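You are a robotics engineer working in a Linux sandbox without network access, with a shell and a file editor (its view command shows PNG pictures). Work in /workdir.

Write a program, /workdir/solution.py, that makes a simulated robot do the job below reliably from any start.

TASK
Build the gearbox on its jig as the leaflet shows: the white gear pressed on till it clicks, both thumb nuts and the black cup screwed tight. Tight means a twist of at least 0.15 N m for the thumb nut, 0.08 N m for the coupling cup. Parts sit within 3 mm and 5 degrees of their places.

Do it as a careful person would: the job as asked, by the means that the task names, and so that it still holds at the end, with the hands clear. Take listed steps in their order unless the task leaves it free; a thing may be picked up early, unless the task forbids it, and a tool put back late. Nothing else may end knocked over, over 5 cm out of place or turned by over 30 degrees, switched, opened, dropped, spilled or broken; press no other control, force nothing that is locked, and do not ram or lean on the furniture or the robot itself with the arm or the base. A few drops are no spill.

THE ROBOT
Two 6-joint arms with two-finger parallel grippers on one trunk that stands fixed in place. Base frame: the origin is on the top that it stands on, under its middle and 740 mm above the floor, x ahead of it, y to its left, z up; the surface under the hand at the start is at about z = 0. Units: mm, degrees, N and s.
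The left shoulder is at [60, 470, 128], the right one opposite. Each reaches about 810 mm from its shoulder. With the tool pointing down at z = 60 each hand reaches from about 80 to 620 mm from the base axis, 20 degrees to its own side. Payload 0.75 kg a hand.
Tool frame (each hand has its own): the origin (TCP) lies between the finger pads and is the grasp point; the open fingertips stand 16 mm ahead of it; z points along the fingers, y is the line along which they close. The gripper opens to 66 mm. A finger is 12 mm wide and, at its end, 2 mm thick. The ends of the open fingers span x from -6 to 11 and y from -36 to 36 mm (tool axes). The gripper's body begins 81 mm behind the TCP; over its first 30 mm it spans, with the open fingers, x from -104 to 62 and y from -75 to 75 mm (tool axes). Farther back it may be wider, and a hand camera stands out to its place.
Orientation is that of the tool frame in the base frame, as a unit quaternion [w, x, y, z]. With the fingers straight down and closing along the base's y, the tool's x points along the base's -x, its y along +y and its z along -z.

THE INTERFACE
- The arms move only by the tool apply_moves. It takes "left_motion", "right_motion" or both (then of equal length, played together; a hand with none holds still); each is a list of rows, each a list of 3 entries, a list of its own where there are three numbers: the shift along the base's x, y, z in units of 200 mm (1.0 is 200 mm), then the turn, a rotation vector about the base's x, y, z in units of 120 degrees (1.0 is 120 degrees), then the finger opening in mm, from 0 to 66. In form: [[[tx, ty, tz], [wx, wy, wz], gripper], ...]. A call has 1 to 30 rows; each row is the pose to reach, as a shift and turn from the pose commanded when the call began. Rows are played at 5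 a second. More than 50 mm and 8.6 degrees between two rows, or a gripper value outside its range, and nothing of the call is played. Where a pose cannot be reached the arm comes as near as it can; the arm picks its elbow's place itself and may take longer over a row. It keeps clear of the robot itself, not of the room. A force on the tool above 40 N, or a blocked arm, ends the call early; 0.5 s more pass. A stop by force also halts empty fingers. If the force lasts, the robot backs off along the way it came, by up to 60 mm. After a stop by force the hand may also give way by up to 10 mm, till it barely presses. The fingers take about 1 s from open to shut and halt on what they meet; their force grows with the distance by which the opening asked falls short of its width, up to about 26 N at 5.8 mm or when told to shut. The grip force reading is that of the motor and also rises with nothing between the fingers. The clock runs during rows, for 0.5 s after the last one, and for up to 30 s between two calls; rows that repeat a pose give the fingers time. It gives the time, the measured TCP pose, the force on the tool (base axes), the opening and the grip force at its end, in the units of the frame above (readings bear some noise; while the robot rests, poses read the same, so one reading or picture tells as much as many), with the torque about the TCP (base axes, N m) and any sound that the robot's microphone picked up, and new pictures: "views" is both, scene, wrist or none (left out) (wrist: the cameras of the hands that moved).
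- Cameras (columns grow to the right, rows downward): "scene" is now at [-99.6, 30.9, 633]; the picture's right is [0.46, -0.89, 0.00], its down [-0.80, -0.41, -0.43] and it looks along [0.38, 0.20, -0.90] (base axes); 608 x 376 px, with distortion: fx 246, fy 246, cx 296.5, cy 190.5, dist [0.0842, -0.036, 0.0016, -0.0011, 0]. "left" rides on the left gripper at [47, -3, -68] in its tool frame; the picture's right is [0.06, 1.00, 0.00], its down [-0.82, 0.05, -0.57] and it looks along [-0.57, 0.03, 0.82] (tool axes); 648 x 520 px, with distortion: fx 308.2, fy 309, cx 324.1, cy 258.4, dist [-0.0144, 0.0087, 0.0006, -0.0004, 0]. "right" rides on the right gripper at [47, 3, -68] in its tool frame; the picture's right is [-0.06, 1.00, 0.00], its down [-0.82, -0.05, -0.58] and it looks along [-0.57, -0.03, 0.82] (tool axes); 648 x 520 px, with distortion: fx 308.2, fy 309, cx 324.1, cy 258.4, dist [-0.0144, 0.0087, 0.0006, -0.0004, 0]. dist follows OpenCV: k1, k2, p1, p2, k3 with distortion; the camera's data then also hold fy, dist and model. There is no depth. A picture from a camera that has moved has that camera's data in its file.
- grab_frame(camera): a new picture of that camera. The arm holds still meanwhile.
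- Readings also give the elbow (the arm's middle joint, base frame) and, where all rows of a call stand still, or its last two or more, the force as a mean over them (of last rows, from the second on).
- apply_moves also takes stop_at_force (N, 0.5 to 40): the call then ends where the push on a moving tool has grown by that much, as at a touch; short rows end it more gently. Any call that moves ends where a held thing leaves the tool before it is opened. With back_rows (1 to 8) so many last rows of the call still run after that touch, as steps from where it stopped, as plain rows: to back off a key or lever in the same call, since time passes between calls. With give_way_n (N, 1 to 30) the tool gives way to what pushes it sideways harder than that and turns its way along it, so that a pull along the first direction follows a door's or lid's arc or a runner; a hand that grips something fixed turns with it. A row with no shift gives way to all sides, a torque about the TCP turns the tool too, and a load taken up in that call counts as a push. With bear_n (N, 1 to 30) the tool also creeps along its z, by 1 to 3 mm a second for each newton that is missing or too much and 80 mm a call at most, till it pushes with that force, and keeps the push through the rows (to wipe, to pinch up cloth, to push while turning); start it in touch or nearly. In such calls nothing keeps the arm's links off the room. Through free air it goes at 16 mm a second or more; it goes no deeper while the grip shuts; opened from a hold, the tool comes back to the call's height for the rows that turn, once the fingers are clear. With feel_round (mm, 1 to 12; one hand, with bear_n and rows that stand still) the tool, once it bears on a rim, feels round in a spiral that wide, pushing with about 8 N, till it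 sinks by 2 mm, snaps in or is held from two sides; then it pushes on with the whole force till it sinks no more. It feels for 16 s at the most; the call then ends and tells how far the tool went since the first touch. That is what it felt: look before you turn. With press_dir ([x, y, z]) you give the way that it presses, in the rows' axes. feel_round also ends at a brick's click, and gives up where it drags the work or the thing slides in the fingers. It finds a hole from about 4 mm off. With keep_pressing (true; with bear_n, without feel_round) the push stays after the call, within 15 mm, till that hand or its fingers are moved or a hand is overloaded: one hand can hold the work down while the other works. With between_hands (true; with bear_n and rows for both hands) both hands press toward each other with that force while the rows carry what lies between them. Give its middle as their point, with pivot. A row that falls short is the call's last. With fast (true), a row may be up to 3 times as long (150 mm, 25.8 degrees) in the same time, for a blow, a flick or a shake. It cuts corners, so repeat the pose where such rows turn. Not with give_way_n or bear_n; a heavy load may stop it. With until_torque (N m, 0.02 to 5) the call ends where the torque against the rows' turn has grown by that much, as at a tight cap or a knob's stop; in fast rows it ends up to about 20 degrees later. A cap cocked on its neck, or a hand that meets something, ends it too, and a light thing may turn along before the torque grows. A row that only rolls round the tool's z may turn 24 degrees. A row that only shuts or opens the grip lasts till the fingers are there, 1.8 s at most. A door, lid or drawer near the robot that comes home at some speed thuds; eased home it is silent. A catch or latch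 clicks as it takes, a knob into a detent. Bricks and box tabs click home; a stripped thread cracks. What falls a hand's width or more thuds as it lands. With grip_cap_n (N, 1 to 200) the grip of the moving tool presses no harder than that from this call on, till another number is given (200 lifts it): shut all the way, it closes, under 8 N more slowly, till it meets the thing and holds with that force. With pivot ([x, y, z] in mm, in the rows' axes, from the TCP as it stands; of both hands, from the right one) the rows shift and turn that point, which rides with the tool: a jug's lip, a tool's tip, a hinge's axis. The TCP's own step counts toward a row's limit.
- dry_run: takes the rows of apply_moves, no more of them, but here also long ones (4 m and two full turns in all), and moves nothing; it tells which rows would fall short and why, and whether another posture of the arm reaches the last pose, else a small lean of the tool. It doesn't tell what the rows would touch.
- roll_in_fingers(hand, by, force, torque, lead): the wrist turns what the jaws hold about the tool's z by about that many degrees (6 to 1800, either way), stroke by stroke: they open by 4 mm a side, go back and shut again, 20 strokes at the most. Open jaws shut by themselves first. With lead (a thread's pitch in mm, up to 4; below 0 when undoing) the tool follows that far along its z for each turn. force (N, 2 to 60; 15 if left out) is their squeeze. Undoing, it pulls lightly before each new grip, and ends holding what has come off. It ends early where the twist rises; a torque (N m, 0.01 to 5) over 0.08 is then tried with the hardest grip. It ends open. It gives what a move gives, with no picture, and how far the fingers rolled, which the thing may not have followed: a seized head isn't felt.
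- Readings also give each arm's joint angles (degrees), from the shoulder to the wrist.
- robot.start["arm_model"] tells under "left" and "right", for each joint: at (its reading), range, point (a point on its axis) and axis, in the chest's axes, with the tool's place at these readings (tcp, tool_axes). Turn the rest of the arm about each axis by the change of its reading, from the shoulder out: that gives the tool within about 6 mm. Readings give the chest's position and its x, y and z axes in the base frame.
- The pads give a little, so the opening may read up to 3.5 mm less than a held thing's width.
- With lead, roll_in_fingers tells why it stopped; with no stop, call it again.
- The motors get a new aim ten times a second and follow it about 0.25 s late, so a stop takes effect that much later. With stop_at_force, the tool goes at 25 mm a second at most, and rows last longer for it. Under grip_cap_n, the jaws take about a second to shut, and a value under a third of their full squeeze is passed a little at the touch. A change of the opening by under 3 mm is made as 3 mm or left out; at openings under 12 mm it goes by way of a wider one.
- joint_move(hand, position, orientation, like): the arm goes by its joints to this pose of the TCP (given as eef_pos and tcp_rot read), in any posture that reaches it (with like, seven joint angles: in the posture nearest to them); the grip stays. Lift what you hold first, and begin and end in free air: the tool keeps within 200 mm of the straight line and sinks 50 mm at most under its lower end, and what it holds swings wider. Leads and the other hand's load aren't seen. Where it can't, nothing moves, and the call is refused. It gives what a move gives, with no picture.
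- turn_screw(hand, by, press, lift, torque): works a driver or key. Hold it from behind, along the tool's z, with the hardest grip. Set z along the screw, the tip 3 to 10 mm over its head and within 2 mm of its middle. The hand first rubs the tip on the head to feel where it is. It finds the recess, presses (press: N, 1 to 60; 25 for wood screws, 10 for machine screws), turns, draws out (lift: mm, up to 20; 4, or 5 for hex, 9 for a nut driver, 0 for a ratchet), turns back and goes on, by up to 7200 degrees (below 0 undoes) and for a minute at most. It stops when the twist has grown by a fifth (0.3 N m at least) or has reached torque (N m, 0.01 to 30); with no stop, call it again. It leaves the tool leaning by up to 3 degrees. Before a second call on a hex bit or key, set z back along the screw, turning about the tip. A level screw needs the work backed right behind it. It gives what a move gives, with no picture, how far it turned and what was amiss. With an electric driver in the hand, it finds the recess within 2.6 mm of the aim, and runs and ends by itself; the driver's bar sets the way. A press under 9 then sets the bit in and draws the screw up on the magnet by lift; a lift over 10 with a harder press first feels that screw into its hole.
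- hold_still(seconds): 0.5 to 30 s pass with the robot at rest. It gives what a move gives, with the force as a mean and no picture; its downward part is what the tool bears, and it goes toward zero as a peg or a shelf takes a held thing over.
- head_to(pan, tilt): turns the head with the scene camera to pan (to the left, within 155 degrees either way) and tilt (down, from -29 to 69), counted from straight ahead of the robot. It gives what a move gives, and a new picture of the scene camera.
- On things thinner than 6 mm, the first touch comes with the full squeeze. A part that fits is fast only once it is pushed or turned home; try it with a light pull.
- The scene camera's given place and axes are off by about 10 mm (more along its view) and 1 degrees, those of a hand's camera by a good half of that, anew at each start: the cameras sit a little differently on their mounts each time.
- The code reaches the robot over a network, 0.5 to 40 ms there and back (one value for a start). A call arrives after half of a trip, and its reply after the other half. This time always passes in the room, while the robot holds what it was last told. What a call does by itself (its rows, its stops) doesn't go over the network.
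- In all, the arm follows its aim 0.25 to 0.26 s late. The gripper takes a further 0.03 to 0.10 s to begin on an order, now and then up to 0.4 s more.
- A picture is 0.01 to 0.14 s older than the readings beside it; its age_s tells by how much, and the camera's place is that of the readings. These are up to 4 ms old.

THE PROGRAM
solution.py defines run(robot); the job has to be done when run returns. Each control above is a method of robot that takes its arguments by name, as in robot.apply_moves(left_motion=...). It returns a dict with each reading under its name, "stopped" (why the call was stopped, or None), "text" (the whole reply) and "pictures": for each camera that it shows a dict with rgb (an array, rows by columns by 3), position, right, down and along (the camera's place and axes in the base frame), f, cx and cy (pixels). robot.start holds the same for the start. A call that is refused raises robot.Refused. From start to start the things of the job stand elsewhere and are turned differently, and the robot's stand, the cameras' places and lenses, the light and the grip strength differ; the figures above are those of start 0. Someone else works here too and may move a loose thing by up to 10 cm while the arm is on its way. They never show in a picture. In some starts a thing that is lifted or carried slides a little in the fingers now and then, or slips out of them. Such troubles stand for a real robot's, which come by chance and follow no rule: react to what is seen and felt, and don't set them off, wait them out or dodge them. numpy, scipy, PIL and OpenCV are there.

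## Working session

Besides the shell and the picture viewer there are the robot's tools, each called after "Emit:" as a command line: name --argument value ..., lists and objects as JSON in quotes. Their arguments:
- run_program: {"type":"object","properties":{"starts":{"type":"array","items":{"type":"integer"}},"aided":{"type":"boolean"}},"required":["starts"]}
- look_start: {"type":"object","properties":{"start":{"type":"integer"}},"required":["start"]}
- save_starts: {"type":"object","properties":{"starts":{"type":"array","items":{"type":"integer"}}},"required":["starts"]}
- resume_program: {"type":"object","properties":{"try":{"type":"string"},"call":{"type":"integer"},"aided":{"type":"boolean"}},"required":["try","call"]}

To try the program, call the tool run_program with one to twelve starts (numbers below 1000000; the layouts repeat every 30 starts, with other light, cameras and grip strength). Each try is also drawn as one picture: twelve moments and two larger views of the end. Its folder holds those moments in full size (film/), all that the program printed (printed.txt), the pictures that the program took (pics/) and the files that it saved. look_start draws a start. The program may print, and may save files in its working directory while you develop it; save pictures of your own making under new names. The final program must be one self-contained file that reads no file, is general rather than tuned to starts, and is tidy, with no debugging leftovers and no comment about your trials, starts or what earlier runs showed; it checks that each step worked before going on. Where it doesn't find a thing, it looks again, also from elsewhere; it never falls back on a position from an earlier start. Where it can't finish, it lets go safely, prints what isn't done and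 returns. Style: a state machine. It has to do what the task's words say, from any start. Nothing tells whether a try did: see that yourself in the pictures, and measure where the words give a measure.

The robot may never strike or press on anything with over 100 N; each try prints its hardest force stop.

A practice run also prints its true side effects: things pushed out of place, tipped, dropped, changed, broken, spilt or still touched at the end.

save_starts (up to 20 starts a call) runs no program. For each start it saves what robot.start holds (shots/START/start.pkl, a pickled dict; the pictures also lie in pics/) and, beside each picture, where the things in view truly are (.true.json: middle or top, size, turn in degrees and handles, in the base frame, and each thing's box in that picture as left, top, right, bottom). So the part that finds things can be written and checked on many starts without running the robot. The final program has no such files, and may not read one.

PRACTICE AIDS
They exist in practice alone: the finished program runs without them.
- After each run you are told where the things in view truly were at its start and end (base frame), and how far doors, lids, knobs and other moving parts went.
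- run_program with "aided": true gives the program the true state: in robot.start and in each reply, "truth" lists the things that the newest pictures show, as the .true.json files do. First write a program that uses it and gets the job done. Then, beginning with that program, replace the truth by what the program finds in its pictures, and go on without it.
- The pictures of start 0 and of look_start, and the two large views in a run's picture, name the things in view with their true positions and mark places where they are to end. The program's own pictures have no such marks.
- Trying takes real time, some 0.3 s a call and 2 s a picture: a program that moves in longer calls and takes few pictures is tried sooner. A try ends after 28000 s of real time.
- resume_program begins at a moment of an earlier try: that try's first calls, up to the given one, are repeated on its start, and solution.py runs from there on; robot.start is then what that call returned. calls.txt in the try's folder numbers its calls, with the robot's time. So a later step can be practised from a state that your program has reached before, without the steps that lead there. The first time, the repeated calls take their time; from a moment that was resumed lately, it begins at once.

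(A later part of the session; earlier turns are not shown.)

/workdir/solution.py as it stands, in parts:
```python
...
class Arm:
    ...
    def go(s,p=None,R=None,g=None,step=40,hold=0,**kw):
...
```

```bash
cd /workdir && mkdir -p src && cat > src/10_geometry.py <<'E'
import cv2
import numpy as np
from scipy.spatial import ConvexHull
from scipy.spatial.transform import Rotation


# ---------------------------------------------------------------- geometry

UP = np.array([0.0, 0.0, 1.0])
inverse = np.linalg.inv
norm = np.linalg.norm


def turn(vector):
    """Rotation matrix of a rotation vector in degrees."""
    return cv2.Rodrigues(np.radians(np.asarray(vector, float)))[0]


def turn_vector(matrix):
    return Rotation.from_matrix(matrix).as_rotvec(degrees=True)


def pose(position=(0, 0, 0), rotation=None):
    frame = np.eye(4)
    frame[:3, 3] = position
    if rotation is not None:
        frame[:3, :3] = rotation
    return frame


def flat_pose(x, y, yaw=0.0, z=0.0):
    return pose((x, y, z), turn(yaw * UP))


def apply(frame, points):
    return np.asarray(points, float) @ frame[:3, :3].T + frame[:3, 3]


def shifted(frame, by):
    return pose(by) @ frame


def unit(vector):
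    return vector / max(norm(vector), 1e-9)


def wrap(angle):
    return (angle + 180) % 360 - 180


def heading(vector):
    return np.degrees(np.arctan2(vector[1], vector[0]))


def direction(angle):
    return np.array([np.cos(np.radians(angle)), np.sin(np.radians(angle)), 0.0])


def swing(start, end):
    """Rotation vector of the shortest turn from one direction to another."""
    axis = np.cross(start, end)
    return unit(axis) * np.degrees(np.arctan2(norm(axis), np.dot(start, end)))


def tilt_of(frame):
    return norm(swing(UP, frame[:3, 2]))


def pointing_down(yaw, lean=(0, 0, 0)):
    """Tool axes with the camera looking toward yaw, leaned by a rotation vector."""
    return turn(lean) @ turn(yaw * UP) @ np.diag([-1.0, 1.0, -1.0])


def lean_toward(bearing, angle):
    """The lean that swings the fingertips toward a bearing."""
    return -angle * direction(bearing + 90)


def grid(*axes):
    return np.stack(np.meshgrid(*axes, indexing="ij"), -1).reshape(-1, len(axes)).astype(float)


def jacobian(function, x, step=1e-3):
    base = function(x)
    return base, np.stack([(function(x + step * e) - base) / step for e in np.eye(len(x))], -1)


class Solid:
    """A convex body, kept as its corners and its bounding planes."""

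    def __init__(self, corners):
        self.corners = np.asarray(corners, float)
        self.planes = np.unique(ConvexHull(self.corners).equations.round(5), axis=0)

    def hides(self, points, eye):
        """Which points have this body between them and the eye."""
        start = points @ self.planes[:, :3].T + self.planes[:, 3]
        slope = eye @ self.planes[:, :3].T + self.planes[:, 3] - start
        crossing = -start / np.where(abs(slope) < 1e-9, 1e-9, slope)
        enter = np.where(slope < 0, crossing, 0).max(1).clip(0)
        leave = np.where(slope >= 0, crossing, 1).min(1).clip(None, 1)
        return (leave - enter) * norm(eye - points, axis=1) > 0.5


def box(x, y, z):
    return Solid(grid(x, y, z))


def cylinder(radius, bottom, top, at=(0, 0)):
    rim = [np.add(at, radius * direction(a)[:2]) for a in range(0, 360, 20)]
    return Solid([(*p, z) for p in rim for z in (bottom, top)])
E
cat > src/20_vision.py <<'E'
# ---------------------------------------------------------------- pictures and outlines
# An outline is an array with a row for each sample: point, tangent and contrast.
# Seen from the camera, the inside lies to the left of the tangent.

ANY, DARK, LIGHT, BLUE, NOT_BLUE, RED, NOT_RED, YELLOW, WHITE, NOT_WHITE = range(10)
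CONTRASTS = np.array([
    [0, 0, 0], [0.5, 0.5, 0.3], [-0.5, -0.5, -0.3], [1.2, 0, -0.8], [-1.2, 0, 0.8],
    [-1.2, 1.2, 0.3], [1.2, -1.2, -0.3], [-0.4, -0.4, 1.5], [0.5, 0, -1.5], [-0.5, 0, 1.5],
], np.float32)
FAINTEST_EDGE = 7.0
TIP = 15.5
PAD_X = 3.0


def samples(points, tangents, contrast):
    return np.column_stack([points, np.broadcast_to(tangents, np.shape(points)),
                            np.full(len(points), contrast)])


def line(start, end, contrast, count):
    start, end = np.asarray(start, float), np.asarray(end, float)
    share = (np.arange(count)[:, None] + 1) / (count + 1)
    return samples(start + share * (end - start), unit(end - start), contrast)


def ring(radius, z, contrast, count, at=(0, 0)):
    angle = np.arange(count) * 2 * np.pi / count
    cos, sin = np.cos(angle), np.sin(angle)
    points = np.column_stack([at[0] + radius * cos, at[1] + radius * sin, np.full(count, z)])
    return samples(points, np.column_stack([-sin, cos, 0 * cos]), contrast)


def rectangle(x, y, z, contrast, spacing):
    corners = np.array([(x[0], y[0], z), (x[1], y[0], z), (x[1], y[1], z), (x[0], y[1], z)])
    return np.vstack([line(a, b, contrast, max(2, int(norm(b - a) / spacing)))
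                      for a, b in zip(corners, np.roll(corners, -1, 0))])


def facing(outline, eye):
    """Which samples of a level outline top a wall that the eye can see."""
    return ((eye - outline[:, :3]) * np.cross(outline[:, 3:6], UP)).sum(1) > 0


def silhouette(top, bottom, eye):
    """The outer edge of an upright prism, from the outline of its top."""
    edge = top.copy()
    edge[facing(top, eye), 2] = bottom
    return edge


def flanks(radius, bottom, top, contrast, count, eye, at=(0, 0)):
    """The two sides of an upright cylinder."""
    toward = eye[:2] - at
    if norm(toward) < 1.5 * radius:
        return np.zeros((0, 7))
    half = np.degrees(np.arccos(radius / norm(toward)))
    right, left = (at + radius * direction(heading(toward) + s * half)[:2] for s in (1, -1))
    return np.vstack([line((*right, bottom), (*right, top), contrast, count),
                      line((*left, top), (*left, bottom), contrast, count)])


def drum(radius, bottom, top, contrast, count, eye, at=(0, 0)):
    return np.vstack([silhouette(ring(radius, top, contrast, count, at), bottom, eye),
                      flanks(radius, bottom, top, contrast, int((top - bottom) / 3), eye, at)])


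def finger_outline(gap):
    corners = np.array([(14.2, 12.7, -10), (9.2, 1.95, 15), (9.2, 0, 15), (-0.7, 0, 15.1),
                        (-16.9, 4.5, -29.9)]) + (0, gap / 2, 0)
    edges = []
    for side in (-1, 1):
        for first, count in ((0, 14), (2, 5), (3, 14)):
            ends = corners[first:first + 2] * (1, side, 1)
            edges.append(line(*ends[::side], DARK, count))
    return np.vstack(edges)


def finger_solids(gap):
    blade = np.vstack([grid((-1.2, 9.9), (-0.2, 2.6), (15.6,)), grid((-29, 25), (6, 36), (-60,))])
    root = grid((-28, 30), (2.5, 50), (-60, -44))
    return [Solid((corners + (0, gap / 2, 0)) * (1, side, 1))
            for corners in (blade, root) for side in (-1, 1)]


class View:
    """A hand camera's picture with the joint angles at which it was taken."""

    def __init__(self, arm, picture, joints, gap):
        self.arm, self.joints, self.gap = arm, joints, gap
        self.rgb = picture["rgb"]
        self.size = np.array(self.rgb.shape[1::-1])
        self.focal = np.array([picture["f"], picture.get("fy", picture["f"])])
        self.centre = np.array([picture["cx"], picture["cy"]]) - 0.5
        self.distortion = np.asarray(picture.get("dist", np.zeros(5)), float)
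        self.fingers = finger_solids(gap)

    @property
    def tool(self):
        return self.arm.tool_at(self.joints)

    @property
    def camera(self):
        return self.tool @ self.arm.mount

    def pixels(self, points):
        """Projects points that are given in the camera's frame."""
        flat = (points[..., :2] / points[..., 2:].clip(1e-3)).clip(-3, 3)
        x, y = flat[..., 0], flat[..., 1]
        k1, k2, p1, p2 = self.distortion[:4]
        r = x * x + y * y
        gain = 1 + k1 * r + k2 * r * r
        return self.centre + self.focal * np.stack(
            [x * gain + 2 * p1 * x * y + p2 * (r + 2 * x * x),
             y * gain + p1 * (r + 2 * y * y) + 2 * p2 * x * y], -1)

    def project(self, points):
        return self.pixels(apply(inverse(self.camera), points))

    def on_plane(self, pixels, z):
        """Where the rays of these pixels meet the level z."""
        flat = (np.reshape(pixels, (-1, 1, 2)) - self.centre) / self.focal
        flat = cv2.undistortPoints(flat, np.eye(3), self.distortion).reshape(-1, 2)
        camera = self.camera
        rays = np.column_stack([flat, np.ones(len(flat))]) @ camera[:3, :3].T
        return camera[:3, 3] + rays * (z - camera[2, 3]) / rays[:, 2:].clip(None, -1e-3)

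    def sees(self, points, bodies=()):
        """Which points are in the picture and not behind the fingers or a (pose, solids) body."""
        pixels, eye = self.project(points), self.camera[:3, 3]
        seen = ((pixels > 3) & (pixels < self.size - 4)).all(1)
        for frame, solids in [(self.tool, self.fingers), *bodies]:
            back = inverse(frame)
            for solid in solids:
                seen &= ~solid.hides(apply(back, points), apply(back, eye))
        return seen

    def colours(self, pixels):
        """The colours at a two-dimensional array of pixel positions."""
        pixels = pixels.astype(np.float32)
        return cv2.remap(self.rgb, pixels[..., 0], pixels[..., 1], cv2.INTER_CUBIC,
                         borderMode=cv2.BORDER_REPLICATE).astype(np.float32)


def edge_strength(change, contrast):
    """How well each outward change of colour (sample, place, rgb) suits its sample."""
    contrast = contrast.astype(int)
    signed = np.einsum("spc,sc->sp", change, CONTRASTS[contrast])
    return np.where(contrast[:, None] == ANY, 0.7 * norm(change, axis=2), signed)


def trace(view, outline, frame):
    """Pixels and outward normals of an outline whose frame is given in the camera's."""
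    pixels = view.pixels(apply(frame, outline[:, :3]))
    along = view.pixels(apply(frame, outline[:, :3] + 0.1 * outline[:, 3:6])) - pixels
    along /= norm(along, axis=1)[:, None].clip(1e-9)
    return pixels, along[:, ::-1] * (-1, 1)


def edges_near(view, pixels, normals, contrast, reach):
    """Offsets along the normals and strengths of the edges near each sample."""
    steps = np.arange(-reach - 1, reach + 1.01, 0.5)
    across = pixels[:, None] + steps[None, :, None] * normals[:, None]
    along = (normals[:, ::-1] * (-1, 1))[:, None]
    profile = sum(view.colours(across + side * along) for side in (-1, 0, 1)) / 3
    strength = edge_strength(profile[:, 2:] - profile[:, :-2], contrast)
    before, here, after = strength[:, :-2], strength[:, 1:-1], strength[:, 2:]
    peak = (here >= before) & (here > after) & (here > FAINTEST_EDGE)
    bend = (before - 2 * here + after).clip(None, -1e-6)
    return steps[2:-2] + (0.25 * (before - after) / bend).clip(-0.5, 0.5), here * peak


class Fit:
    """Fits the parameters x of place(x), a pose, so that an outline lies on the edges seen.

    outline_for(eye) gives the outline, spread the expected size of each parameter,
    and trials a set of parameters to begin the search from.
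    """

    def __init__(self, view, outline_for, place, spread, reaches=(4, 2.5, 1.5), trials=None,
                 solids=(), bodies=(), shown=None):
        self.view, self.outline_for, self.place = view, outline_for, place
        self.solids, self.bodies, self.shown = solids, bodies, shown or view.sees
        self.to_camera = inverse(view.camera)
        self.prior = np.diag(1 / np.square(np.asarray(spread, float)))
        self.x = np.zeros(len(spread))
        self.support, self.count, self.share = 0.0, 0, 0.0
        self.error = np.asarray(spread, float)
        if trials is not None:
            self.search(np.pad(trials, ((0, 0), (0, len(spread) - trials.shape[1]))))
        for reach in reaches:
            self.refine(reach)
        self.pose = place(self.x)

    def visible(self):
        frame = self.place(self.x)
        outline = self.outline_for(inverse(self.to_camera @ frame)[:3, 3])
        seen = self.shown(apply(frame, outline[:, :3]), [(frame, self.solids), *self.bodies])
        self.count, self.share = seen.sum(), seen.mean()
        return outline[seen]

    def linearised(self, outline):
        """Pixels, normals and the pixels' motion with each parameter."""
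        pixels, motion = jacobian(lambda x: self.view.pixels(
            apply(self.to_camera @ self.place(x), outline[:, :3])), self.x)
        return pixels, trace(self.view, outline, self.to_camera @ self.place(self.x))[1], motion

    def search(self, trials):
        outline = self.visible()
        if len(outline) < 8:
            return
        pixels, normals, motion = self.linearised(outline)
        places = pixels[:, None] + np.einsum("sck,tk->stc", motion, trials)
        step = 1.3 * normals[:, None]
        change = self.view.colours(places + step) - self.view.colours(places - step)
        score = np.tanh(edge_strength(change, outline[:, 6]) / 50).mean(0)
        score -= 0.004 * (trials @ self.prior * trials).sum(1)
        self.x = trials[np.argmax(score)].copy()

    def refine(self, reach):
        outline = self.visible()
        if len(outline) < 8:
            self.support = 0.0
            return
        pixels, normals, motion = self.linearised(outline)
        slopes = np.einsum("sck,sc->sk", motion, normals)
        offsets, strength = edges_near(self.view, pixels, normals, outline[:, 6], reach)
        rows, step = np.arange(len(outline)), np.zeros(len(self.x))
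        for width in reach * np.array([0.8, 0.6, 0.45, 0.35, 0.3]):
            misses = offsets - (slopes @ step)[:, None]
            best = np.argmax(strength / (1 + (misses / (2 * width)) ** 2), axis=1)
            found, miss = offsets[rows, best], misses[rows, best]
            weight = 3 * np.tanh(strength[rows, best] / 25) / (1 + (miss / width) ** 2) ** 2
            certainty = slopes.T @ (slopes * weight[:, None]) + self.prior
            step = np.linalg.solve(certainty, slopes.T @ (weight * found) - self.prior @ self.x)
        self.x = self.x + step
        self.error = np.sqrt(np.diag(inverse(certainty)))
        self.outline = outline
        self.hits = (strength[rows, best] > 0) & (abs(found - slopes @ step) < 0.9)
        self.support = self.hits.mean()
        self.matches = [a[self.hits] for a in
                        (outline[:, :3], pixels + found[:, None] * normals, normals)]


def nudged(frame):
    """place(x) for a shift along the base's axes and a turn about the frame's origin."""
    def place(x):
        x = np.pad(x, (0, 6 - len(x)))
        return pose(frame[:3, 3] + x[:3], turn(x[3:]) @ frame[:3, :3])
    return place
E
cat > src/30_jig.py <<'E'
# ---------------------------------------------------------------- the jig
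# Its frame lies on the bench under the plate's middle, with the label toward -x.

PLATE_TOP, BASE_TOP, POCKET_FLOOR, SHOULDER_TOP, POST_TOP = 8.0, 19.9, 15.2, 45.9, 68.3
INPUT_Y, OUTPUT_Y = 21.5, -16.2
POSTS_Y = (62.3, -60.55)
JIG_SOLIDS = [box((-38, 38), (-96, 96), (0, PLATE_TOP)),
              box((-20.8, 20.8), (-71.4, 73), (0, BASE_TOP)),
              *(cylinder(7.5, 0, SHOULDER_TOP, (0, y)) for y in POSTS_Y),
              *(cylinder(3.0, 0, POST_TOP, (0, y)) for y in POSTS_Y)]


def jig_outline(eye):
    parts = [silhouette(rectangle((-38, 38), (-96, 96), PLATE_TOP, BLUE, 5), 0, eye),
             rectangle((-34.74, -25.52), (-30.3, 30.2), PLATE_TOP, LIGHT, 3),
             rectangle((-20.8, 20.8), (-71.4, 73), BASE_TOP, ANY, 5)]
    for y in (INPUT_Y, OUTPUT_Y):
        parts.append(ring(13.9, BASE_TOP, ANY, 24, (0, y)))
    for y in POSTS_Y:
        parts += [ring(2.62, POST_TOP, ANY, 10, (0, y)), ring(7.4, SHOULDER_TOP, ANY, 16, (0, y)),
                  flanks(7.45, BASE_TOP, SHOULDER_TOP, ANY, 4, eye, (0, y))]
    for corner in grid((-30.15, 30.15), (-88.37, 88.37)):
        parts.append(ring(3.48, 9.7, NOT_BLUE, 8, corner))
    return np.vstack(parts)


def blobs(mask, smallest):
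    """The convex hulls of a mask's larger patches."""
    contours = cv2.findContours(mask.astype(np.uint8), cv2.RETR_EXTERNAL, cv2.CHAIN_APPROX_SIMPLE)[0]
    return [cv2.convexHull(c)[:, 0] for c in contours if cv2.contourArea(c) > smallest]


def blue_rectangles(view, z):
    """Middle, length, width and heading of each blue patch, taken to lie at the level z."""
    rgb = cv2.GaussianBlur(view.rgb, (0, 0), 1).astype(np.float32)
    blue = rgb[..., 2] - rgb[..., 0] > 0.06 * (rgb[..., 2] + rgb[..., 0]) + 3
    for hull in blobs(cv2.morphologyEx(blue.astype(np.uint8), cv2.MORPH_CLOSE, np.ones((5, 5))), 200):
        middle, (a, b), angle = cv2.minAreaRect(view.on_plane(hull, z)[:, :2].astype(np.float32))
        yield np.array(middle), max(a, b), min(a, b), angle + (0 if a > b else 90)


def fit_jig(view, guess, slack):
    """Fits the jig's whole pose, starting up to slack mm from the guess."""
    span = np.arange(-slack, slack + 0.1, 1.0)
    return Fit(view, jig_outline, nudged(guess), [slack, slack, slack] + [slack / 5] * 3,
               (9, 6, 4, 2.5, 1.5, 1.5), grid(span, span, (-slack / 2, 0, slack / 2)), JIG_SOLIDS)


def find_jig(views):
    """The best fit of the jig in any of these views, or None."""
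    fits = [fit_jig(view, flat_pose(*middle, angle + quarter), 12)
            for view in views for middle, length, width, angle in blue_rectangles(view, PLATE_TOP)
            if 160 < length < 235 and 58 < width < 110 for quarter in (90, -90)]
    fits = [fit for fit in fits if fit.support > 0.55 and fit.share > 0.5]
    return max(fits, key=lambda fit: fit.support * np.sqrt(fit.share), default=None)
E
cat > src/40_arm.py <<'E'
# ---------------------------------------------------------------- the arms

SHOULDERS = {"left": np.array([60.0, 470.0, 128.0]), "right": np.array([60.0, -470.0, 128.0])}
JOINT_AXES = np.eye(3)[[2, 1, 1, 2, 1, 2]]
LINKS = np.array([(0, 0, 0), (59.55, 0, 300), (0, 0, 200), (0, 0, 100), (0, 0, 199.75), (0, 0, 0)])
FRICTION = np.array([0.17, 0.64, 0.38, 0.2, 0.25, 0.2])
OPEN = 66.0


def forward(side, joints):
    rotation, position = np.eye(3), SHOULDERS[side]
    for axis, link, angle in zip(JOINT_AXES, LINKS, joints):
        rotation = rotation @ turn(axis * angle)
        position = position + rotation @ link
    return pose(position, rotation)


def wrist_offset(side, tool):
    return tool[:3, 3] - LINKS[4, 2] * tool[:3, 2] - SHOULDERS[side]


def backward(side, tool):
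    """Joint angles for a tool pose, with the elbow up."""
    wrist = wrist_offset(side, tool)
    upper, fore, span = norm(LINKS[1]), LINKS[2, 2] + LINKS[3, 2], norm(wrist)
    crook = np.arctan2(LINKS[1, 0], LINKS[1, 2])
    at_shoulder = np.arccos(np.clip((upper**2 + span**2 - fore**2) / (2 * upper * span), -1, 1))
    at_elbow = np.arccos(np.clip((upper**2 + fore**2 - span**2) / (2 * upper * fore), -1, 1))
    shoulder, elbow = np.degrees([np.arctan2(norm(wrist[:2]), wrist[2]) - at_shoulder - crook,
                                  np.pi - at_elbow + crook])
    forearm = turn(heading(wrist) * UP) @ turn((0, shoulder + elbow, 0))
    hand = Rotation.from_matrix(forearm.T @ tool[:3, :3]).as_euler("ZYZ", degrees=True)
    return np.array([heading(wrist), shoulder, elbow, *hand])


def sag(joints):
    """How far each joint rests beyond its command under the arm's weight."""
    upper, fore = np.sin(np.radians([joints[1] + 11, joints[1] + joints[2]]))
    return np.array([0, 0.55 * upper + 0.3 * fore, 0.85 * fore, 0, 0, 0])


class Arm:
    """One arm. Poses are true ones: the readings are corrected by what its camera has seen."""

    def __init__(self, robot, side):
        self.robot, self.side = robot, side
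        self.base, self.offsets = np.eye(4), np.zeros(6)
        self.read(robot.start)
        self.command = self.joints - sag(self.joints)
        self.opening = OPEN
        picture = robot.start["pictures"][side]
        axes = np.column_stack([picture[name] for name in ("right", "down", "along")])
        camera = pose(picture["position"], Rotation.from_matrix(axes).as_matrix())
        self.mount = self.given_mount = inverse(forward(side, self.joints)) @ camera

    def read(self, reply):
        self.reply = reply
        w, x, y, z = reply[self.side + "_tcp_rot"]
        tool = pose(reply[self.side + "_eef_pos"], Rotation.from_quat([x, y, z, w]).as_matrix())
        self.joints = backward(self.side, tool)
        self.gap = reply[self.side + "_finger_gap"]
        self.force = np.array(reply[self.side + "_wrist_force"])

    def tool_at(self, joints):
        return self.base @ forward(self.side, joints + self.offsets)

    def joints_for(self, tool):
        return backward(self.side, inverse(self.base) @ tool) - self.offsets

    @property
    def tool(self):
        return self.tool_at(self.joints)

    def reaches(self, tool):
        joints = self.joints_for(tool)
        return (norm(wrist_offset(self.side, inverse(self.base) @ tool)) < 592
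                and joints[1] < 67 and joints[2] < 172 and abs(joints[3]) < 100
                and 15 < joints[4] < 122 and abs(joints[5]) < 168)

    def play(self, commands, opening=None, **options):
        """Sends joint commands as rows of tool poses."""
        self.opening = self.opening if opening is None else opening
        start = forward(self.side, self.command)
        rows = []
        for command in commands:
            tool = forward(self.side, command)
            rows.append([((tool[:3, 3] - start[:3, 3]) / 200).tolist(),
                         (turn_vector(tool[:3, :3] @ start[:3, :3].T) / 120).tolist(),
                         float(self.opening)])
        self.read(self.robot.apply_moves(**{self.side + "_motion": rows}, **options))
        self.command = np.array(commands[-1])
        LOG.append(dict(side=self.side, cmd=self.command, q=self.joints, tool=self.tool, reply={k: v for k, v in self.reply.items() if k != "pictures"}))  #DBG

    def stance(self, tool):
        """A pose as bearing and distance from the shoulder, height, yaw and lean."""
        offset = tool[:3, 3] - SHOULDERS[self.side]
        lean = swing(-UP, tool[:3, 2])
        joints = self.joints_for(tool)
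        near = joints[0] - joints[5]
        yaw = near + wrap(heading(-turn(-lean) @ tool[:3, 0]) - near)
        return np.array([heading(offset), norm(offset[:2]), offset[2], yaw, *lean])

    def way(self, start, end, count):
        """Poses from start to end, in an arc round the shoulder and within the wrist's range."""
        stances = np.linspace(self.stance(start), self.stance(end), count + 1)[1:]
        return [pose(SHOULDERS[self.side] + s[1] * direction(s[0]) + s[2] * UP,
                     pointing_down(s[3], s[4:])) for s in stances]

    def move(self, *goals, step=35.0, opening=None, rest=0, **options):
        """Goes through these poses, leading each joint by its sag and friction."""
        commands, tool, joints = [self.command], self.tool, self.joints
        lead = (self.command - joints + sag(joints)).clip(-FRICTION, FRICTION)
        for goal in goals:
            count = int(np.ceil(max(norm(goal[:3, 3] - tool[:3, 3]) / step,
                                    norm((self.stance(goal) - self.stance(tool))[3:]) / 7.5, 1)))
            for tool in self.way(tool, goal, count):
                previous, joints = joints, self.joints_for(tool)
                lead = (lead + 8 * (joints - previous) * FRICTION).clip(-FRICTION, FRICTION)
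                commands += self.within_limits(commands[-1], joints - sag(joints) + lead)
        commands = commands[1:] + commands[-1:] * rest
        for first in range(0, len(commands), 22):
            self.play(commands[first:first + 22], opening, **options)
            if self.reply["stopped"]:
                self.command = self.joints - sag(self.joints)
                return False
        return True

    def within_limits(self, start, end):
        """The commands after start up to end, each no farther than a row may go."""
        change = inverse(forward(self.side, start)) @ forward(self.side, end)
        count = int(max(norm(change[:3, 3]) / 48, norm(turn_vector(change[:3, :3])) / 8.3)) + 1
        return list(np.linspace(start, end, count + 1)[1:])

    def grip(self, opening, **options):
        self.play([self.command], opening, **options)

    def look(self):
        self.play([self.command], views="wrist")
        VIEWS.append(dict(side=self.side, pic=self.reply["pictures"][self.side], q=self.joints, gap=self.gap, truth=self.reply.get("truth"), call=len(LOG), tag=TAG[0], cal=(self.base, self.offsets, self.mount)))  #DBG
        return View(self, self.reply["pictures"][self.side], self.joints, self.gap)


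class Calibration:
    """Finds an arm's joint offsets, its camera's mount and the jig's pose from pictures."""

    SPREAD = np.array([2.5] * 5 + [5.0] * 3 + [0.5] * 3 + [100.0, 100.0, 20.0])

    def __init__(self, arm, jig):
        self.arm, self.first_jig, self.jig = arm, jig, jig
        self.x = np.zeros(14)
        self.sights, self.fingers = [], None

    def unpack(self, x):
        return (np.array([0, *x[:5]]), nudged(self.arm.given_mount)(x[5:11]),
                self.first_jig @ flat_pose(*x[11:]))

    def add_fingers(self, views):
        """Fits the open fingers, which stand still in the picture while all else changes."""
        blend = View(self.arm, {"rgb": np.median([v.rgb for v in views], axis=0).astype(np.uint8),
                                "f": 1, "cx": 0, "cy": 0}, views[0].joints, views[0].gap)
        blend.focal, blend.centre, blend.distortion = views[0].focal, views[0].centre, views[0].distortion
        camera, mounted, span = blend.camera, nudged(self.arm.given_mount), np.arange(-13, 13.1, 1.0)
        fit = Fit(blend, lambda eye: finger_outline(blend.gap), lambda x: camera @ inverse(mounted(x)),
                  self.SPREAD[5:11], (9, 6, 4, 2.5, 1.5), grid(span, span, span),
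                  shown=lambda points, bodies: np.ones(len(points), bool))
        if fit.support > 0.7:
            self.fingers = fit
            self.x[5:11] = fit.x
            self.solve()
        return fit.support > 0.7

    def add_jig(self, view):
        """Uses this view if the jig is clearly seen in it."""
        fit = fit_jig(view, self.jig, 6 if len(self.sights) > 3 else 24)
        if fit.support < 0.55 or fit.share < 0.4:
            return False
        self.add_sight(fit)
        return True

    def add_sight(self, fit):
        self.sights.append(fit)
        self.solve()

    def misses(self, x):
        offsets, mount, jig = self.unpack(x)
        seen = [(fit, inverse(forward(self.arm.side, fit.view.joints + offsets) @ mount) @ jig)
                for fit in self.sights]
        if self.fingers:
            seen.append((self.fingers, inverse(mount)))
        return np.concatenate([
            ((fit.view.pixels(apply(frame, fit.matches[0])) - fit.matches[1]) * fit.matches[2]).sum(1)
            for fit, frame in seen])

    def solve(self):
        prior = np.diag(1 / self.SPREAD**2)
        for width in (100, 100, 3, 1, 1):
            misses, slopes = jacobian(self.misses, self.x)
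            weighted = slopes.T * (0.3 / (1 + (misses / width) ** 2))
            self.x = self.x - np.linalg.solve(weighted @ slopes + prior, weighted @ misses + prior @ self.x)
        self.arm.offsets, self.arm.mount, self.jig = self.unpack(self.x)
        self.miss = np.median(abs(self.misses(self.x)))
E
cat > dev/dbg.py <<'E'
import pickle, time
LOG, VIEWS, TAG = [], [], ['']
np.set_printoptions(precision=2, suppress=True, linewidth=170)
def dump(robot, **extra):
    for v in VIEWS:
        if 'rgb' in v['pic']:
            v['pic'] = dict(v['pic']); v['pic']['png'] = cv2.imencode('.png', v['pic'].pop('rgb'))[1]
    pickle.dump(dict(log=LOG, views=VIEWS, start=robot.start, **extra), open('log.pkl', 'wb'))
E
cat > dev/exp_survey.py <<'E'
SURVEY=[((330,570,320),-90,0),((330,380,320),-90,0),((320,200,320),-90,0),((320,20,270),-90,12),((330,-70,190),-90,22),
        ((400,30,200),0,10),((420,250,270),0,0),((420,480,270),0,0),((230,340,270),-170,0),((200,60,260),-170,0)]
def run(robot):
    L=Arm(robot,'left');R=Arm(robot,'right')
    truth=robot.start['truth']
    try:
        R.move(shifted(R.tool,[0,0,20]),pose((330,-470,260),pointing_down(0)))
        views=[];TAG[0]='survey'
        for p,yaw,lean in SURVEY:
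            T=pose(p,pointing_down(yaw,lean_toward(yaw,lean)))
            if not L.reaches(T): print('unreach',p)
            L.move(T);views.append(L.look())
        t0=time.process_time()
        f=find_jig(views);J=flat_pose(*f.pose[:2,3],heading(f.pose[:3,0]))
        cal=Calibration(L,J);ok=cal.add_fingers(views);cal.add_sight(f)
        TAG[0]='jig';oks=[]
        for yaw,lean,side,dist in((-170,0,0,215),(-130,14,8,225),(-90,-8,-10,240),(-90,8,0,200),(-40,-10,10,215),(0,14,-8,210),(40,-5,0,220)):
            Rm=pointing_down(yaw,lean_toward(yaw,lean)+lean_toward(yaw+90,side))
            L.move(pose(apply(cal.jig,(0,0,20))-Rm@(L.mount[:3,3]+dist*np.array([-.25,0,.97])),Rm))
            oks.append(cal.add_jig(L.look()))
        oks+=[cal.add_jig(v) for v in views if v is not f.view]
        print(ok,np.array(oks)*1,round(cal.miss,2),cal.jig[:2,3],round(heading(cal.jig[:3,0]),2),round(time.process_time()-t0,1))
        s=[t for t in truth if t['name']=='input shaft'][0]['centre'];W=cal.jig@pose((75-s[0],225-s[1],0))
        L.move(shifted(L.tool,[0,0,20]))
        for t in sorted(truth[:12],key=lambda t:t['centre'][1]):
            if not any(k in t['name'] for k in('bearing','shaft','nut','gear ','drive','cup')): continue
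            p=apply(W,t['centre']);b=heading(p-SHOULDERS['left']);TAG[0]=t['name']
            lean=lean_toward(0,18) if p[0]>430 else np.zeros(3)
            yaw=b if norm((p-SHOULDERS['left'])[:2])>230 else b+150
            Rm=pointing_down(yaw,lean);T=pose(p-Rm@(10,0,75),Rm)
            if not L.reaches(shifted(T,[0,0,50])) or p[0]>500: continue
            a=L.tool.copy();a[2,3]=135;c=T.copy();c[2,3]=135
            L.move(a,c,T);L.look()
        robot.head_to(pan=150,tilt=-20)
    finally:
        dump(robot,cal=(cal.jig,L.offsets,L.mount) if 'cal' in dir() else None)
E
cat > dev/build.py <<'E'
import sys,glob,re
# usage: build.py [exp file | final]
arg=sys.argv[1] if len(sys.argv)>1 else None
parts=[open(f).read().rstrip('\n') for f in sorted(glob.glob('/workdir/src/*.py'))]
s='\n\n\n'.join(parts)+'\n'
lib=s+'\n'+open('/workdir/dev/dbg.py').read()
open('/workdir/dev/lib.py','w').write(lib)
if arg=='final':
    s=''.join(l for l in s.splitlines(True) if '#DBG' not in l);open('/workdir/solution.py','w').write(s)
elif arg: open('/workdir/solution.py','w').write(lib+'\n'+'\n'.join(open(a).read() for a in sys.argv[1:]))
compile(open('/workdir/solution.py').read(),'solution.py','exec')
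E
python3 dev/build.py dev/exp_survey.py
cat > /tmp/t.py <<'E'
import sys;sys.path.insert(0,'dev')
from lib import *
class Rb: pass
for st in(0,3,7,10):
    log=pickle.load(open(f'runs/005_start{st}/log.pkl','rb'));r=Rb();r.start=log[0];L=Arm(r,'left');V=[]
    for d in log[:23]: L.read(d);V.append(View(L,d['pictures']['left'],L.joints,L.gap))
    t0=time.time();f=find_jig(V[:2]);print(f.support,f.share,f.pose[:3,3],heading(f.pose[:3,0]),time.time()-t0)
    cal=Calibration(L,flat_pose(*f.pose[:2,3],heading(f.pose[:3,0])));print(cal.add_fingers(V[::3]),cal.fingers.support,cal.fingers.x);cal.add_sight(f)
    print([int(cal.add_jig(v)) for v in V[2:]],cal.miss,cal.x,cal.jig[:3,3],time.time()-t0);print(np.array([s.support for s in cal.sights]))
    E=np.array([Fit(v,jig_outline,nudged(cal.jig),[2,2,2,.2,.2,.2],solids=JIG_SOLIDS).x for v in V[1:]]);print(E.std(0),abs(E).max(0))
E
python3 /tmp/t.py
```

```text
0.9775280898876404 0.956989247311828 [343.69 234.07   1.42] 1.968331702092774 0.4669060707092285
True 1.0 [ 6.31 -6.56  3.01  0.02  0.13  0.23]
[1, 1, 1, 1, 1, 1, 1, 1, 1, 1, 1, 1, 1, 1, 1, 1, 1, 1, 1, 1, 1] 0.2577736503158583 [ -0.04   0.02  -0.5   -0.55   2.12   6.05  -6.58   3.54   0.19  -0.06   0.09  -8.06 -15.13  -2.26] [336.15 218.67   0.  ] 4.8416361808776855
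[0.98 0.94 0.92 0.93 0.96 0.97 0.97 0.98 0.97 0.95 0.96 0.95 0.96 0.95 0.95 0.96 0.97 0.95 0.88 0.93 0.96 0.95]
[0.15 0.15 0.19 0.06 0.1  0.05] [0.31 0.27 0.46 0.15 0.21 0.09]
0.9831460674157303 0.956989247311828 [360.66 264.68  -0.91] 2.977359597583973 0.44228625297546387
True 1.0 [ 5.68  2.81 -2.39 -0.18  0.08 -0.14]
[1, 1, 1, 1, 1, 1, 1, 1, 1, 1, 1, 1, 1, 1, 1, 1, 1, 1, 1, 1, 1] 0.28858433480514367 [  0.06   0.13  -0.19   2.62   3.08   5.67   3.54  -2.24   0.08  -0.11   0.16 -35.14   6.6   -3.17] [325.23 269.45   0.  ] 5.086833477020264
[0.98 0.93 0.9  0.94 0.96 0.96 0.97 0.97 0.97 0.94 0.91 0.96 0.96 0.95 0.91 0.96 0.95 0.9  0.89 0.93 0.94 0.95]
[0.18 0.23 0.16 0.07 0.07 0.05] [0.42 0.65 0.39 0.2  0.27 0.14]
0.9943977591036415 0.9596774193548387 [340.22 211.89  -1.08] 0.6322245245847952 0.47141480445861816
True 1.0 [ 1.22 -0.6  -3.03 -0.86  0.04 -0.36]
[1, 1, 1, 1, 1, 1, 1, 1, 1, 1, 1, 1, 1, 1, 1, 1, 1, 1, 1, 1, 1] 0.28185722636813526 [ 0.21 -0.1  -0.12  0.7   1.22  1.15 -0.69 -2.86 -0.85 -0.12 -0.37 -7.62  7.74 -0.91] [332.51 219.54   0.  ] 4.749608993530273
[0.99 0.94 0.94 0.95 0.98 0.97 0.99 0.96 0.97 0.96 0.95 0.95 0.98 0.96 0.96 0.97 0.97 0.96 0.92 0.95 0.97 0.94]
[0.14 0.22 0.17 0.08 0.06 0.06] [0.41 0.41 0.41 0.18 0.35 0.17]
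0.9588235294117647 0.9139784946236559 [331.25 247.1  -26.12] -0.6862713809260446 0.6354916095733643
True 1.0 [ 1.45 -0.1  -7.4   0.07  0.01 -0.48]
[1, 1, 1, 1, 1, 1, 1, 1, 1, 1, 1, 1, 1, 1, 1, 1, 1, 1, 1, 1, 1] 0.30520918951200277 [ -0.49   0.84  -4.5   -0.62   0.47   1.41   0.22  -7.3    0.24  -0.18  -0.35  -3.59 -37.54  -0.55] [327.21 209.61   0.  ] 4.842498064041138
[0.96 0.95 0.91 0.94 0.94 0.97 0.96 0.92 0.97 0.95 0.93 0.92 0.95 0.96 0.94 0.96 0.97 0.91 0.88 0.94 0.94 0.93]
[0.17 0.23 0.25 0.08 0.06 0.07] [0.33 0.56 0.56 0.39 0.28 0.23]
```

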